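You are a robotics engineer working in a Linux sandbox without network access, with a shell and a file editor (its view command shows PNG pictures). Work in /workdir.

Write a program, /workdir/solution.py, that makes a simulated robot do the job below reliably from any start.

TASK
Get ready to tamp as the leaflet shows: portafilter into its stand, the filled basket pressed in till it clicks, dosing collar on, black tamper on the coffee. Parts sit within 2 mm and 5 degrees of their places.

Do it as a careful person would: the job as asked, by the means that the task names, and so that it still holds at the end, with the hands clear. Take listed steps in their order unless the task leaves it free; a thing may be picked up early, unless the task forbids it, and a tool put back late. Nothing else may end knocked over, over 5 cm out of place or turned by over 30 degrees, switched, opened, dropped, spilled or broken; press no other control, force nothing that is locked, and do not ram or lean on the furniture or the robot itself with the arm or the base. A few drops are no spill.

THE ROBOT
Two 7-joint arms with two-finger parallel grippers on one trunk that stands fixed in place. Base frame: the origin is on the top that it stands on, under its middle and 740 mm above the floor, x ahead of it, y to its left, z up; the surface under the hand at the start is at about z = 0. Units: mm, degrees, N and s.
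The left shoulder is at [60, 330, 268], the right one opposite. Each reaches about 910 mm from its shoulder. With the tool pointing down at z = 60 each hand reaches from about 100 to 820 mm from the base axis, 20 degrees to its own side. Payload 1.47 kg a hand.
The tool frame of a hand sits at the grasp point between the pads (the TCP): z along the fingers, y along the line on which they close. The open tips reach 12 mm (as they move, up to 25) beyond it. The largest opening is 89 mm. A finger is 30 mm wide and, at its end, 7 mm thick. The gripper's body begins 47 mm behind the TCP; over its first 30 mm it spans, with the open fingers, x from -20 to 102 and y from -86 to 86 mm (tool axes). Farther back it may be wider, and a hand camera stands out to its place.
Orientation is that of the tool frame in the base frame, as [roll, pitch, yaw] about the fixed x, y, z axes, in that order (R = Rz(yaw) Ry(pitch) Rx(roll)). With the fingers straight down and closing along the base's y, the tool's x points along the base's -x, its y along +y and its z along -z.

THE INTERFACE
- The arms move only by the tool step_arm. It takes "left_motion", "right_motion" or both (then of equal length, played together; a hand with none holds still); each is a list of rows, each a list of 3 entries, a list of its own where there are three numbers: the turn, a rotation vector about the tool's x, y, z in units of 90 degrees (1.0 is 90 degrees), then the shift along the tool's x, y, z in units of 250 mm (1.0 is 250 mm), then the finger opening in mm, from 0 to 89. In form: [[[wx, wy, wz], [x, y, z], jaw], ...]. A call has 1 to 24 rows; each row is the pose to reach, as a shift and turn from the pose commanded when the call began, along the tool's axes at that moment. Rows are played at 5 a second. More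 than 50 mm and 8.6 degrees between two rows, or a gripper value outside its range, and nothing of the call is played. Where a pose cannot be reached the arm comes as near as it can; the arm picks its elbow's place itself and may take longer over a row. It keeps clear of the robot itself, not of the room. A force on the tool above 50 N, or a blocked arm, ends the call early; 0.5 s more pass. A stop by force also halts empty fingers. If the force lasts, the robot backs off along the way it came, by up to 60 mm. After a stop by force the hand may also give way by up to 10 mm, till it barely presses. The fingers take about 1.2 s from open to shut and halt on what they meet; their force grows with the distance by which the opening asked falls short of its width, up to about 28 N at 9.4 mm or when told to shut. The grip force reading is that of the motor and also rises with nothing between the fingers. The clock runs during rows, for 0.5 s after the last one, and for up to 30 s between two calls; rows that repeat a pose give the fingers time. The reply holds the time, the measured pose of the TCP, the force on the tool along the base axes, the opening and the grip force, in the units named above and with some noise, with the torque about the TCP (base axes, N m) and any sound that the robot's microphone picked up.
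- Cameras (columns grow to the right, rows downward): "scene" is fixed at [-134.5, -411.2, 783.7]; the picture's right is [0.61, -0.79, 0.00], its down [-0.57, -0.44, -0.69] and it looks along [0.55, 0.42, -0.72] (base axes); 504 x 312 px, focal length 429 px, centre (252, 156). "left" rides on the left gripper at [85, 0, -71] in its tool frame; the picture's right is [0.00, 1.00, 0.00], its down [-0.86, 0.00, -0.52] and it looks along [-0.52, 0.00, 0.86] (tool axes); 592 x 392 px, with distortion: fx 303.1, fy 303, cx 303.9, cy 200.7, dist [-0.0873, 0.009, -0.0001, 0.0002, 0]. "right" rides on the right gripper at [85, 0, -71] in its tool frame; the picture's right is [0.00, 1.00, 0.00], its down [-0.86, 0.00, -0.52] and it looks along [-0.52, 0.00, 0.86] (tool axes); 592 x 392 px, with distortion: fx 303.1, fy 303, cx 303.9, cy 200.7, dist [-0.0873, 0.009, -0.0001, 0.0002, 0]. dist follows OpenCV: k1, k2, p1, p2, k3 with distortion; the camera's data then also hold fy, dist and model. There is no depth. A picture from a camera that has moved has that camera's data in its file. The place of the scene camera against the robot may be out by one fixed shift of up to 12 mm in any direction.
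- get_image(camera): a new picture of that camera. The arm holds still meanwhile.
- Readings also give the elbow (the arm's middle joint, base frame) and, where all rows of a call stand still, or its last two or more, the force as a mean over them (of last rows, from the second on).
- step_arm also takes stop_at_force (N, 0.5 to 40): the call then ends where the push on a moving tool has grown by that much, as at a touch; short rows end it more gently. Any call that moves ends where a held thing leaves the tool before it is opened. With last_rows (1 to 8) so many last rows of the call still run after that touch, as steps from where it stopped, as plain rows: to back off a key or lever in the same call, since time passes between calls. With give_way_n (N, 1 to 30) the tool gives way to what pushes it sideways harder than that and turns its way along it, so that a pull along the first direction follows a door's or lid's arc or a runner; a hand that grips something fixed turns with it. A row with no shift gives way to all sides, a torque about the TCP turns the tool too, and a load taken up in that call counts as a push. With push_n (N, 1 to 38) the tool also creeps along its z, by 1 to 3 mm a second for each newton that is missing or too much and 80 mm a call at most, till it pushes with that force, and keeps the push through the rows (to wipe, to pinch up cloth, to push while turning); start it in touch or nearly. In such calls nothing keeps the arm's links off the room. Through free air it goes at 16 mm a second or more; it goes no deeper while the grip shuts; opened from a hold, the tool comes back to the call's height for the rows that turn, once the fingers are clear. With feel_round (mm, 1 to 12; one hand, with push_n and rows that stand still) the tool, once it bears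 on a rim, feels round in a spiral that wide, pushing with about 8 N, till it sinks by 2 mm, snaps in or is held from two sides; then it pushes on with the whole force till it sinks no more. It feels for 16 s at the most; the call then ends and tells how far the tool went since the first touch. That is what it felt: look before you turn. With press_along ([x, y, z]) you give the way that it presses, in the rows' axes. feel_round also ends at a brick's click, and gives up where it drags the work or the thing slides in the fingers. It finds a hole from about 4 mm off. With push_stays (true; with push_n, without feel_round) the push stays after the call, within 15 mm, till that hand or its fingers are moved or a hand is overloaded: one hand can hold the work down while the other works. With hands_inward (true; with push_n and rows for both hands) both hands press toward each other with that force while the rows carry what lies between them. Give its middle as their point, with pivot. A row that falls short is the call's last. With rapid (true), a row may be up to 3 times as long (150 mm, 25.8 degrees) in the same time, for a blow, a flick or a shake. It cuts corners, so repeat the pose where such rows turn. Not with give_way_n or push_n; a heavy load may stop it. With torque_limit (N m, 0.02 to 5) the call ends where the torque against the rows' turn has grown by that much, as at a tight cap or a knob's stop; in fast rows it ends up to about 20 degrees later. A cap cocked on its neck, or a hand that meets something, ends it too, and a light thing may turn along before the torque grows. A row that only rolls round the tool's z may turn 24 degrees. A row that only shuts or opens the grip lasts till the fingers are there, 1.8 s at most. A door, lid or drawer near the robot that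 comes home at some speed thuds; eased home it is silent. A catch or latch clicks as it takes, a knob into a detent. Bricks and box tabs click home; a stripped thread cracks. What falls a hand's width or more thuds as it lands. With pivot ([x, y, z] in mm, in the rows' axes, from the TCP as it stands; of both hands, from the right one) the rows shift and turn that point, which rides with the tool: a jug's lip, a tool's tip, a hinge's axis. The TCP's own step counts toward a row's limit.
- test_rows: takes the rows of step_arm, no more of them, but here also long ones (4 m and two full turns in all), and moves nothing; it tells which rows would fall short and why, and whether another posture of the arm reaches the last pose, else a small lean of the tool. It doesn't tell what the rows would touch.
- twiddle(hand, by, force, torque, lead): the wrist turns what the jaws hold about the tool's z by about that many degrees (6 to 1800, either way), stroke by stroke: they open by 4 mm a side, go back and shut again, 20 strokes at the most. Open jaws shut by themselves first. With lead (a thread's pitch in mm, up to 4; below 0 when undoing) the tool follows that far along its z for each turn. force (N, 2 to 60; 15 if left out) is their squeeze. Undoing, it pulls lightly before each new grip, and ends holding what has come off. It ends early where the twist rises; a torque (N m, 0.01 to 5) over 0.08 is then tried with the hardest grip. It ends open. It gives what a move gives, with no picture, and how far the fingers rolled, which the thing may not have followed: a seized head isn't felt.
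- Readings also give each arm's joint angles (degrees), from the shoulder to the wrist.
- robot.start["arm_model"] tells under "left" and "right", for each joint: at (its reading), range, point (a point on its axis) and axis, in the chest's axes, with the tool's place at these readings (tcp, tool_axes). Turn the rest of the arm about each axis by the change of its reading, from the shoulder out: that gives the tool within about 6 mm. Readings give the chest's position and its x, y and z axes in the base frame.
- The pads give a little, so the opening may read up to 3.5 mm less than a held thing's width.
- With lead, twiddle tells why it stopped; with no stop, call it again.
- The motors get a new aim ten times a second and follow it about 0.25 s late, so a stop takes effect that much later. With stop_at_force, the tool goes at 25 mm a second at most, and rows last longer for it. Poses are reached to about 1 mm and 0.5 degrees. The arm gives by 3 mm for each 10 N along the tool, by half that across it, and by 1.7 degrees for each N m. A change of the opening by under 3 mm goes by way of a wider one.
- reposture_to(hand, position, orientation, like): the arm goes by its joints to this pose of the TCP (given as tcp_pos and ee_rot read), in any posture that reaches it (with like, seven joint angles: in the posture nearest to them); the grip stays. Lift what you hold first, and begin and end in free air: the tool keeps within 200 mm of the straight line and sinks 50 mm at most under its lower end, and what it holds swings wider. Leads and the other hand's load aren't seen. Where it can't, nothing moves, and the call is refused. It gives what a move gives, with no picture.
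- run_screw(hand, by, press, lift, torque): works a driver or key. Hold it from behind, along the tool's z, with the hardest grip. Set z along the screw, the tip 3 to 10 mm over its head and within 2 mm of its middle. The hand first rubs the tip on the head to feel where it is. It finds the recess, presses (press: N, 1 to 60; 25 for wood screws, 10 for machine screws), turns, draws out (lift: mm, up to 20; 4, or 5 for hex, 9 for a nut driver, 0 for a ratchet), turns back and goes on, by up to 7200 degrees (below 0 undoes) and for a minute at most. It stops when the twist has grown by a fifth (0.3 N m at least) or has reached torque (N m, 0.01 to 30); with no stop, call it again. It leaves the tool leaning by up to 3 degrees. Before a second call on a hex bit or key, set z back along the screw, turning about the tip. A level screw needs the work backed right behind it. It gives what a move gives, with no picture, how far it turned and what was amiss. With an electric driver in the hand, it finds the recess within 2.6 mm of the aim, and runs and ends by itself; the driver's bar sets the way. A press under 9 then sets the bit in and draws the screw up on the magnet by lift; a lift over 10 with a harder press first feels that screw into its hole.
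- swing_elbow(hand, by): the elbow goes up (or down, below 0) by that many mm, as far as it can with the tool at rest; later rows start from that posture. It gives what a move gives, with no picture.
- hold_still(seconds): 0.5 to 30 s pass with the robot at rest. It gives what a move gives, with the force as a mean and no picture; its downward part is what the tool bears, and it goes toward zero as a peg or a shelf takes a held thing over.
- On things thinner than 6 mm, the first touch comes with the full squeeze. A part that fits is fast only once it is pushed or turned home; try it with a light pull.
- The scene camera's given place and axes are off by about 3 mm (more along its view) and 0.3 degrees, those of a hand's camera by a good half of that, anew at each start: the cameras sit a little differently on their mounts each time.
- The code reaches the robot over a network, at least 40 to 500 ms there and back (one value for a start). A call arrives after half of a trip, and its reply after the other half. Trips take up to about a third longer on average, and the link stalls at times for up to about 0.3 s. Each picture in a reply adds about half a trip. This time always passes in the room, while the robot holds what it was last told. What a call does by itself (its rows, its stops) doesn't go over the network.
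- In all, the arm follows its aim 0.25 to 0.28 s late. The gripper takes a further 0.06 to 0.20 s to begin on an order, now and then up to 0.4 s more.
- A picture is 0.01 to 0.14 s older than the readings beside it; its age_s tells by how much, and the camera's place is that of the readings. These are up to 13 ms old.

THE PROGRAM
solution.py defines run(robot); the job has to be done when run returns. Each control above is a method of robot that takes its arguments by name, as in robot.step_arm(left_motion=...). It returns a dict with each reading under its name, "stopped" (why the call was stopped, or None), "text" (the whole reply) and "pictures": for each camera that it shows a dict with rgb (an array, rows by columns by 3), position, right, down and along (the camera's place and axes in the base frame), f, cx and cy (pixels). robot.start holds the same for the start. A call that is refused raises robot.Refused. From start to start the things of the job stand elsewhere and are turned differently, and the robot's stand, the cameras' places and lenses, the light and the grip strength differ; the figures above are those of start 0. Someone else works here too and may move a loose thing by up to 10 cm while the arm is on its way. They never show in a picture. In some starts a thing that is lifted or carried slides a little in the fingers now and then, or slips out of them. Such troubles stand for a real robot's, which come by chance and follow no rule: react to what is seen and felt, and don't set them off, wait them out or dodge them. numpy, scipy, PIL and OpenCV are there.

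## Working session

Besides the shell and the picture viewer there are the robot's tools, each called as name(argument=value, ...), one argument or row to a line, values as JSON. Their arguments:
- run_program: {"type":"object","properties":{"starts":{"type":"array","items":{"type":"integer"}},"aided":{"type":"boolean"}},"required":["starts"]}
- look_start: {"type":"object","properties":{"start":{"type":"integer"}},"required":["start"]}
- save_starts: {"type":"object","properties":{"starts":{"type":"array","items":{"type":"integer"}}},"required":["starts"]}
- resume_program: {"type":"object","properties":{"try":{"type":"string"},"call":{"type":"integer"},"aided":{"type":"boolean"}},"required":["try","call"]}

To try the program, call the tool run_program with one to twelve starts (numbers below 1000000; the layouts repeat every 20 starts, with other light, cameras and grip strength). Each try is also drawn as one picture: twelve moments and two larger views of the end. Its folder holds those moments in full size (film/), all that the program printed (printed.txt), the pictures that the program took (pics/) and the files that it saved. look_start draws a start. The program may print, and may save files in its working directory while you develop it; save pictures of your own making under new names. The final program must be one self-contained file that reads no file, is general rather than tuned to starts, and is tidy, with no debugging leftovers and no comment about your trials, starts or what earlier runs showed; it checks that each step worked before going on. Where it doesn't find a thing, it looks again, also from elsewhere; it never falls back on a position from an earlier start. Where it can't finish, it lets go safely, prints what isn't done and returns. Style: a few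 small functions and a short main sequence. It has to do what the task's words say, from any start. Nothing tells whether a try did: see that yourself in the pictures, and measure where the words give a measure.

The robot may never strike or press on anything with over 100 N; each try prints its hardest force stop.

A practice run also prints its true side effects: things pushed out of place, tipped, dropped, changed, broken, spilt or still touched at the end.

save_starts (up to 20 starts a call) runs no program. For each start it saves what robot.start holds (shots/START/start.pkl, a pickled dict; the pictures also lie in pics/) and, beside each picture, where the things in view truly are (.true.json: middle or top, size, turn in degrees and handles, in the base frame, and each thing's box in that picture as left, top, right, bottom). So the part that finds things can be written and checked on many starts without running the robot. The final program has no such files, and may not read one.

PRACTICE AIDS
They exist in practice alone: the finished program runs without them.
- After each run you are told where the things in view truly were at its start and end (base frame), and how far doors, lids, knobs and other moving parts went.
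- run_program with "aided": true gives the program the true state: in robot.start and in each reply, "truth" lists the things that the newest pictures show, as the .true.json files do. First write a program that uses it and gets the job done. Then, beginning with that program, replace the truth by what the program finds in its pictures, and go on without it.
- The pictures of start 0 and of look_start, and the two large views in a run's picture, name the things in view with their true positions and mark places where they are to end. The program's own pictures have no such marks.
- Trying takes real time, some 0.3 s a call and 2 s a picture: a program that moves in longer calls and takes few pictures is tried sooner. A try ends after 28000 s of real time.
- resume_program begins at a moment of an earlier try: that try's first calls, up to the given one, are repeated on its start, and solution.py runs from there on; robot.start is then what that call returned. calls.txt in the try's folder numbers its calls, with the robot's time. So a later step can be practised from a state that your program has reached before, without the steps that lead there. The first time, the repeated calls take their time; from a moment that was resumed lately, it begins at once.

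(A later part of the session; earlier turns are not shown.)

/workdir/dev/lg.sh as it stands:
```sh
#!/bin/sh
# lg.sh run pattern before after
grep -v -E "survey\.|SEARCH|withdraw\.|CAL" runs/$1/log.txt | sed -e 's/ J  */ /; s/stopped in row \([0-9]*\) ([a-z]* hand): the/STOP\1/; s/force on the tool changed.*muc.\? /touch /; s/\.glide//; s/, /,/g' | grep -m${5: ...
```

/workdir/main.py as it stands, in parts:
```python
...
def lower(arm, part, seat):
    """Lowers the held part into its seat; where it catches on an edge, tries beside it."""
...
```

```bash
cd /workdir; for s in 4 10; do echo "== $s"; grep -E "FIT (hover|pick).*tamper|SEARCH.*tamper|!!!" runs/014_start$s/log.txt | tail -12 | sed 's/array//g; s/, /,/g' | cut -c1-150; done; echo == 6; dev/lg.sh 014_start6 '!!!' 5; dev/lg.sh 014_start6 'not in the hand' 9 0;  grep -E "SEARCH.*tamper" runs/014_start6/log.txt | tail -2 | sed 's/array//g'; echo == 12;  dev/lg.sh 014_start12 'not in the hand' 9 3; echo == 14; dev/lg.sh 014_start14 'not in the hand' 9 7
```

```text
== 4
!!! tamper: the tamper is no longer where it was
   SEARCH [38,39] tamper (([ 231.4,-141.9,   5.1]),'ERR',([-49.7,225.8,  5. ,  0. ,  3.5]))
   FIT hover_over [40] tamper 0.53 [ 231.8 -135.4    2.2] tilt 11.7 moved [ 7.1 15.1] ERR [-40.8 224.4   1.3   0.   11.7]
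   FIT hover_over [41] tamper 0.47 [ 232.1 -129.     4.7] tilt 21.5 moved [ 6.9 10.8] ERR [-38.9 223.    1.6   0.   21.5]
   FIT hover_over [42] tamper 0.39 [ 228.6 -130.6   -5.3] tilt 17.9 moved [10.7  4.3] ERR [-42.4 224.5  -7.4   0.   17.9]
   FIT pick [43] tamper 0.30 [ 235.1 -138.2   -9.4] tilt 14.4 moved [10.8  3.7] ERR [-38.1 218.5 -10.8   0.   14.4]
!!! tamper: the tamper is no longer where it was
   SEARCH [44,45] tamper (([ 279.4,-365.5,   3.8]),'ERR',([0.2,0.7,3.8,0. ,0.4]))
   FIT hover_over [50] tamper 0.63 [ 278.6 -364.9   -0.6] tilt 0.5 moved [4.6 0.8] ERR [-0.5  0.8 -0.6  0.   0.5]
   FIT pick [51] tamper 0.62 [ 278.8 -365.4   -0.8] tilt 0.3 moved [0.6 0.2] ERR [-0.3  0.3 -0.8  0.   0.3]
   FIT pick [50,51] tamper 0.60 [ 278.7 -365.7   -0.8] tilt 0.6 moved [0.8 1. ] ERR [-0.4  0.8 -0.8  0.   0.6]
!!! Ready to tamp.
== 10
   FIT hover_over [41] tamper 0.51 [ 276.4 -241.8    1.2] tilt 17.3 moved [3.9 6. ] ERR [-119.1  193.1   -0.8    0.    17.3]
   FIT pick [42] tamper 0.29 [ 275.7 -250.2   -3.6] tilt 14.2 moved [9.7 3.2] ERR [-120.2  187.    -5.     0.    14.2]
!!! tamper: the tamper is no longer where it was
   SEARCH [43,44] tamper (([ 396.1,-448. ,   4.7]),'ERR',([-0.4,-0.1, 4.7, 0. , 0.6]))
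   FIT hover_over [45] tamper 0.54 [ 395.9 -448.7    3.3] tilt 0.3 moved [1.6 0.5] ERR [-0.2 -0.9  3.3  0.   0.3]
   FIT pick [46] tamper 0.02 [ 396.4 -447.8    4. ] tilt 0.3 moved [1.3 0.5] ERR [55.7 41.1  4.   0.   0.3]
!!! tamper: the tamper is no longer where it was
   SEARCH [47,48] tamper (([ 341.1,-489. ,   4.2]),'ERR',([ 0.1,-0.3, 4.2, 0. , 0.4]))
   FIT hover_over [49] tamper 0.62 [ 341.2 -489.7    0.2] tilt 0.2 moved [4.1 0.4] ERR [ 0.1 -0.8  0.2  0.   0.2]
   FIT pick [50] tamper 0.56 [ 341.  -488.9   -0. ] tilt 0.1 moved [0.9 0.3] ERR [ 0.1  0.1 -0.   0.   0.1]
   FIT pick [49,50] tamper 0.59 [ 341.2 -489.2    0.7] tilt 0.2 moved [0.7 0.1] ERR [ 0.1 -0.3  0.7  0.   0.2]
!!! Ready to tamp.
== 6
163 296.0 pick.hover_over.travel r [497.3,-174.3,212.6] [-175.4,1.1,150.4] F [-1.0,0.2,-0.2] w 88.9 [17,2,4,117,-4,64,-127]  
   FIT hover_over [36] tamper 0.60 [ 483.  -177.6    4.3] tilt 11.2 moved [4.  3.2] ERR [ 0.5 -1.5 -0.5  0.   1.2]
166 test_rows every row is in reach
167 303.2 pick r [498.8,-174.6,123.0] [-174.6,-1.4,150.2] F [-0.4,0.0,0.2] w 66.0 
   FIT pick [37] tamper 0.08 [ 491.4 -177.9    3.8] tilt 7.1 moved [8.4 4.1] ERR [-28.2  59.1   3.5   0.    7.1]
!!! tamper: the tamper is no longer where it was
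   FIT pick [40,41] tamper 0.60 [ 525.  -236.5    0.1] tilt 0.1 moved [2.  0.1] ERR [-0.   0.5  0.1  0.   0.1]
188 346.8 pick r [524.9,-236.6,83.8] [179.8,-0.2,-90.1] F [0.3,-0.3,0.8] w 66.3 
189 349.3 pick.set_jaw r [524.9,-236.6,83.9] [179.8,-0.2,-90.1] F [-0.4,0.4,0.4] w 40.7 
   FIT check_hold [42] tamper 0.59 [ 525.  -236.3    0.5] tilt 1.1 moved [0.5 1.1] ERR [-0.1 -0.1  0.5  0.   1.1]
192 352.8 pick.rise r [525.7,-235.1,99.0] [179.7,-0.2,-90.1] F [0.1,-0.2,-2.3] w 40.7 
   FIT check_hold [43] tamper 0.59 [ 525.5 -234.7   15.7] tilt 1.2 moved [0.2 0.1] ERR [-0.4 -0.6  0.7  0.   1.2]
195 357.7 pick.rise r [526.3,-235.8,199.6] [-179.6,-0.1,-90.1] F [0.1,0.0,0.1] w 0.1 STOP8 held thing left the tool; the comma 
196 358.8 pick.rise r [525.3,-235.5,206.7] [-179.7,-0.1,-90.0] F [-0.6,-0.2,-0.2] w 0.1 
197 360.9 put.aim.travel r [365.6,170.1,239.1] [180.0,-1.3,-72.9] F [-0.3,-0.3,0.0] w 0.1 [58,23,1,84,-1,73,132]  
!!! tamper: the tamper is not in the hand
   SEARCH [38, 39] tamper (([ 522.3, -233.7,    4.9]), 'ERR', ([-3.4,  4.3,  4.9,  0. ,  1.5]))
   SEARCH [44, 45] tamper (([ 527.2, -238.8,    1. ]), 'ERR', ([ 0.7, -1. ,  1. ,  0. ,  1.2]))
== 12
   FIT pick [12,13] filled basket 0.70 [ 233.8 -279.7    8.2] tilt 0.7 moved [2.4 1.3] ERR [-0.2  0.2  0.2  0.   0.7]
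65 122.6 pick r [237.0,-281.3,46.2] [-179.4,12.1,-29.9] F [-0.7,0.0,-0.8] w 88.8 STOP3 touch 
66 123.7 pick.rise r [236.5,-281.4,49.2] [-179.4,12.2,-29.9] F [0.2,-0.5,0.4] w 88.8 
67 125.9 pick.set_jaw r [236.7,-281.3,49.4] [-179.5,12.3,-29.9] F [-0.3,0.3,1.5] w 67.7 
   FIT check_hold [14] filled basket 0.65 [ 234.3 -279.2    8.2] tilt 0.6 moved [0.7 0.4] ERR [ 0.3 -0.3  0.2  0.   0.6]
70 129.1 pick.rise r [236.5,-281.4,64.2] [-179.5,12.2,-29.9] F [0.3,0.9,-0.3] w 67.7 
   FIT check_hold [15] filled basket 0.63 [ 233.8 -279.1   22.8] tilt 0.8 moved [0.3 0.2] ERR [ 0.8 -0.3 -0.2  0.   0.8]
73 133.3 pick.rise r [236.6,-282.0,166.9] [-179.5,12.3,-29.9] F [0.6,-0.5,-0.3] w 67.7 
74 135.7 put.aim.travel r [295.1,24.6,183.1] [179.5,11.5,-23.9] F [-1.0,-1.2,0.7] w 28.6 [49,-3,3,128,13,59,68] stopped (right hand): the held thing left the tool; the co
!!! filled basket: the filled basket is not in the hand
85 159.9 pick.set_jaw r [330.0,-480.2,340.1] [-180.0,-15.0,-90.1] F [-0.3,-0.2,-1.2] w 88.2 
86 164.7 pick.hover_over.travel r [208.6,-42.6,164.0] [178.6,1.6,179.9] F [0.6,0.1,-0.8] w 88.2 [64,-26,-1,153,-2,51,-116]  
   FIT hover_over [18] filled basket 0.72 [206.9 -43.3   2.3] tilt 0.4 moved [3.  1.8] ERR [-1.1 -0.3  2.3  0.   0.4]
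== 14
   FIT pick [33,34] tamper 0.62 [ 386.3 -292.5    7.1] tilt 0.3 moved [1.8 0.1] ERR [ 0.2  0.7 -0.9  0.   0.3]
155 268.5 pick r [386.5,-291.6,91.7] [-180.0,-0.2,-90.0] F [0.0,0.4,-0.6] w 65.5 
156 270.3 pick.set_jaw r [386.6,-291.5,92.0] [-180.0,-0.2,-90.0] F [0.0,-0.8,0.4] w 41.0 
   FIT check_hold [35] tamper 0.61 [ 386.6 -292.9    8.9] tilt 1.3 moved [1.9 1.5] ERR [-0.4 -0.9  0.9  0.   1.3]
159 273.6 pick.rise r [386.5,-292.1,107.5] [-180.0,-0.2,-90.0] F [-0.3,-0.2,-3.1] w 41.0 
   FIT check_hold [36] tamper 0.62 [ 386.6 -293.7   24.1] tilt 1.1 moved [0.2 0.2] ERR [ 0.5 -0.5  1.1  0.   1.1]
162 277.9 pick.rise r [386.7,-291.4,199.4] [-179.7,-0.2,-90.0] F [0.0,0.5,0.8] w 0.0 STOP7 held thing left the tool; the comma 
163 279.0 pick.rise r [386.1,-291.2,207.4] [-179.8,-0.2,-90.0] F [-0.3,0.6,-0.9] w 0.0 
164 281.2 put.aim.travel r [247.2,61.7,241.4] [-180.0,-1.3,-67.0] F [0.0,-0.6,0.7] w 0.0 [61,-7,4,122,-1,66,132]  
!!! tamper: the tamper is not in the hand
175 303.6 pick.set_jaw r [330.1,-479.8,339.9] [179.9,-15.0,-90.2] F [0.1,0.4,-0.5] w 88.8 
176 306.0 pick.hover_over.travel r [278.0,-136.3,213.9] [-179.8,0.1,30.2] F [-0.4,1.0,0.5] w 88.8 [42,-35,0,151,0,65,11]  
   FIT hover_over [39] tamper 0.46 [ 272.6 -137.9    2.3] tilt 9.1 moved [10.8 12.9] ERR [-114.7  173.9   -3.2    0.    -4.9]
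179 309.3 pick.hover_over.travel r [284.3,-134.9,210.4] [180.0,0.9,14.7] F [0.5,-1.1,-1.0] w 88.8 [39,-33,2,150,1,64,25]  
   FIT hover_over [40] tamper 0.52 [ 275.8 -132.9    1. ] tilt 15.8 moved [6.1 6.7] ERR [-106.5  179.7   -5.6    0.     1.8]
182 312.4 pick.hover_over.travel r [295.4,-128.7,207.8] [-179.5,-0.1,14.8] F [-0.7,0.3,0.2] w 88.8 [39,-31,1,149,1,62,25]  
   FIT hover_over [41] tamper 0.34 [ 270.1 -137.4    7.6] tilt 21.8 moved [9.8 6.4] ERR [-108.5  177.8   -0.6    0.     7.8]
```

```bash
cd /workdir; dev/lg.sh 014_start13 'does not go home' 88 14 | grep -E "FIT|STOP|!!!" | cut -c1-130; for s in 2 4 6 8 9 10 11 12 13 14; do echo -n "$s: "; grep -c "lower.rise" runs/014_start$s/log.txt; done
```

```text
   FIT check_hold [27] dosing collar 0.69 [414.8  -3.4 135.7] tilt 0.3 moved [0.2 0.1] ERR [-0.2 -0.3 -0.3  0.   0.3]
   FIT aim [27] filled basket 0.73 [361.2   4.9  43.3] tilt 0.0 moved [1.1 0. ] ERR [ 0.2 -0.1 -0.7  0.   0. ]
   FIT check_hold [28] dosing collar 0.71 [360.8   5.   75.1] tilt 0.3 moved [0.4 0.5] ERR [-0.1 -0.1  0.1  0.   0.3]
129 199.3 put.lower r [361.7,4.6,96.2] [179.7,0.5,170.3] F [0.2,0.0,-0.1] w 72.6 STOP14 force on the tool changed by as mu 
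130 200.7 put.lower r [361.7,4.6,96.2] [179.7,0.5,170.3] F [-0.2,0.1,1.0] w 72.6 STOP4 touch 
   FIT check_hold [29] dosing collar 0.68 [361.5   4.6  60.7] tilt 0.2 moved [0.2 0.1] ERR [-0.5 -0.4 -0.3  0.   0.2]
   FIT inspect [30] dosing collar 0.73 [362.9   4.   59.9] tilt 0.9 moved [2.  0.9] ERR [ 0.7 -0.9 -1.1  0.   0.9]
   FIT hover_over [33] tamper 0.69 [ 367.4 -286.5    4.3] tilt 0.4 moved [1.4 0.2] ERR [ 1.5  1.7 -3.7  0.   0.4]
   FIT pick [34] tamper 0.59 [ 367.1 -286.7    6.5] tilt 0.5 moved [2.1 0.4] ERR [ 0.9  1.6 -1.5  0.   0.5]
   FIT pick [33,34] tamper 0.59 [ 367.2 -286.6    6.5] tilt 0.5 moved [2.2 0.5] ERR [ 0.9  1.7 -1.5  0.   0.5]
   FIT check_hold [35] tamper 0.62 [ 366.7 -287.1    8. ] tilt 1.0 moved [1.6 1.4] ERR [ 0.6  0.1 -0.   0.   1. ]
   FIT check_hold [36] tamper 0.62 [ 366.5 -287.1   24.9] tilt 1.5 moved [0.6 0.5] ERR [ 0.3 -0.2  0.9  0.   1.5]
   FIT check_hold [37] tamper 0.65 [343.2  59.6 155.2] tilt 0.5 moved [0.6 0.3] ERR [ 0.9 -0.6  1.2  0.  -1.5]
   FIT aim [37] dosing collar 0.73 [362.7   5.6  60.3] tilt 0.0 moved [2.5 0. ] ERR [ 0.7  0.6 -0.7  0.   0. ]
   FIT check_hold [38] tamper 0.66 [362.1   6.7  96.4] tilt 0.2 moved [0.5 0.1] ERR [ 0.1 -0.2  0.4  0.  -1.8]
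171 261.7 put.lower r [361.5,8.4,149.9] [179.6,-2.0,-68.4] F [-0.4,-0.2,-3.6] w 40.9 STOP24 force on the tool changed by as mu 
   FIT check_hold [39] tamper 0.66 [363.2   6.1  93.9] tilt 0.7 moved [0.4 0.5] ERR [ 0.3 -0.3 -0.1  0.  -1.3]
176 270.4 put.lower r [362.4,7.6,152.3] [179.8,-1.3,-68.4] F [-0.4,0.5,-3.3] w 40.9 STOP24 force on the tool changed by as mu 
   FIT check_hold [40] tamper 0.65 [364.6   6.1  95.2] tilt 0.3 moved [0.3 0.3] ERR [ 0.5 -1.1  0.2  0.  -0.7]
181 279.3 put.lower r [360.9,8.7,150.3] [179.8,-1.4,-68.9] F [-1.1,-0.5,-3.1] w 40.9 STOP24 force on the tool changed by as mu 
   FIT check_hold [41] tamper 0.64 [361.5   6.4  95.1] tilt 0.5 moved [0.3 0.3] ERR [ 0.2 -0.9  0.1  0.  -0.5]
187 289.3 put.lower r [361.3,6.8,148.5] [179.4,-1.5,-68.4] F [0.7,-0.4,-3.0] w 40.9 STOP2 touch 
   FIT check_hold [42] tamper 0.67 [363.8   4.5  97. ] tilt 0.3 moved [0.3 0.4] ERR [ 1.1 -0.5  1.   0.  -0.7]
192 298.3 put.lower r [362.4,8.4,150.4] [179.3,-1.5,-68.4] F [-0.3,-0.3,-2.2] w 40.9 STOP24 force on the tool changed by as mu 
   FIT check_hold [43] tamper 0.66 [363.1   6.1  95.6] tilt 0.2 moved [0.1 0.1] ERR [ 0.2 -0.9  0.6  0.  -0.8]
198 307.9 put.lower r [360.9,7.6,149.3] [180.0,-1.8,-68.4] F [-1.2,-0.5,-2.8] w 40.9 STOP1 touch 
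   FIT check_hold [44] tamper 0.65 [363.1   6.1  94.1] tilt 0.4 moved [0.1 0.1] ERR [ 0.8 -0.8  0.1  0.  -0.6]
203 317.1 put.lower r [362.5,6.5,150.1] [179.7,-1.3,-68.9] F [-0.2,0.2,-2.2] w 40.9 STOP24 force on the tool changed by as mu 
   FIT check_hold [45] tamper 0.66 [363.3   4.5  94.3] tilt 0.2 moved [0.3 0.1] ERR [ 0.5 -0.5  0.3  0.  -0.8]
208 324.9 put.lower r [364.0,8.1,156.7] [179.5,-1.4,-68.4] F [-0.6,0.7,-2.3] w 40.9 STOP19 force on the tool changed by as mu 
   FIT check_hold [46] tamper 0.65 [363.7   5.4  94.7] tilt 0.2 moved [0.2 0.1] ERR [-0.2 -0.6  0.7  0.  -0.8]
213 333.5 put.lower r [361.3,9.7,152.1] [179.7,-1.9,-68.4] F [0.5,0.7,-2.9] w 40.9 STOP23 force on the tool changed by as mu 
   FIT check_hold [47] tamper 0.63 [362.7   7.7  95.3] tilt 0.3 moved [0.2 0.1] ERR [ 0.6 -0.1  0.3  0.  -1.7]
218 342.6 put.lower r [361.1,5.5,149.3] [179.6,-1.9,-68.4] F [0.2,-0.6,-2.3] w 40.9 STOP24 force on the tool changed by as mu 
   FIT check_hold [48] tamper 0.66 [361.6   3.3  95.2] tilt 0.3 moved [0.2 0. ] ERR [ 0.5 -0.5  0.2  0.  -0.7]
223 350.4 put.lower r [363.2,9.4,157.0] [179.6,-1.4,-68.6] F [-0.6,0.0,-3.5] w 40.9 STOP19 force on the tool changed by as mu 
   FIT check_hold [49] tamper 0.62 [364.1   9.9  97. ] tilt 0.2 moved [0.3 0.2] ERR [ 1.1 -0.3  0.   0.  -0.8]
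229 360.7 put.lower r [360.7,8.3,149.9] [179.6,-1.4,-68.6] F [0.5,-0.3,-2.1] w 40.9 STOP4 touch 
   FIT check_hold [50] tamper 0.63 [360.8   6.   95.6] tilt 0.1 moved [0.2 0.3] ERR [ 0.8  0.1  0.6  0.  -0.9]
235 370.5 put.lower r [362.2,6.2,149.5] [179.5,-1.3,-68.6] F [-0.8,-0.3,-3.0] w 40.9 STOP2 touch 
!!! tamper: the tamper does not go home
   FIT check_hold [51] tamper 0.65 [343.5  57.1 155.7] tilt 0.2 moved [0.4 0.3] ERR [ 0.6 -1.   0.7  0.  -0.8]
   FIT aim [51] dosing collar 0.72 [362.7   4.9  60.4] tilt 0.0 moved [0.7 0. ] ERR [ 0.7  0.9 -0.6  0.   0. ]
   FIT check_hold [52] tamper 0.65 [362.    6.2  95. ] tilt 0.2 moved [0.2 0.2] ERR [ 1.   0.   1.   0.  -0.8]
247 393.4 put.lower r [362.0,7.7,149.8] [179.6,-1.4,-68.4] F [-0.8,-0.7,-1.3] w 40.9 STOP24 force on the tool changed by as mu 
   FIT check_hold [53] tamper 0.65 [362.7   6.3  96.2] tilt 0.5 moved [0.4 0.5] ERR [ 1.  -1.   1.2  0.  -0.5]
253 403.2 put.lower r [361.9,7.8,150.0] [179.8,-1.9,-68.4] F [-0.3,0.6,-3.2] w 40.9 STOP2 touch 
2: 3
4: 0
6: 3
8: 10
9: 4
10: 0
11: 2
12: 3
13: 15
14: 0
```

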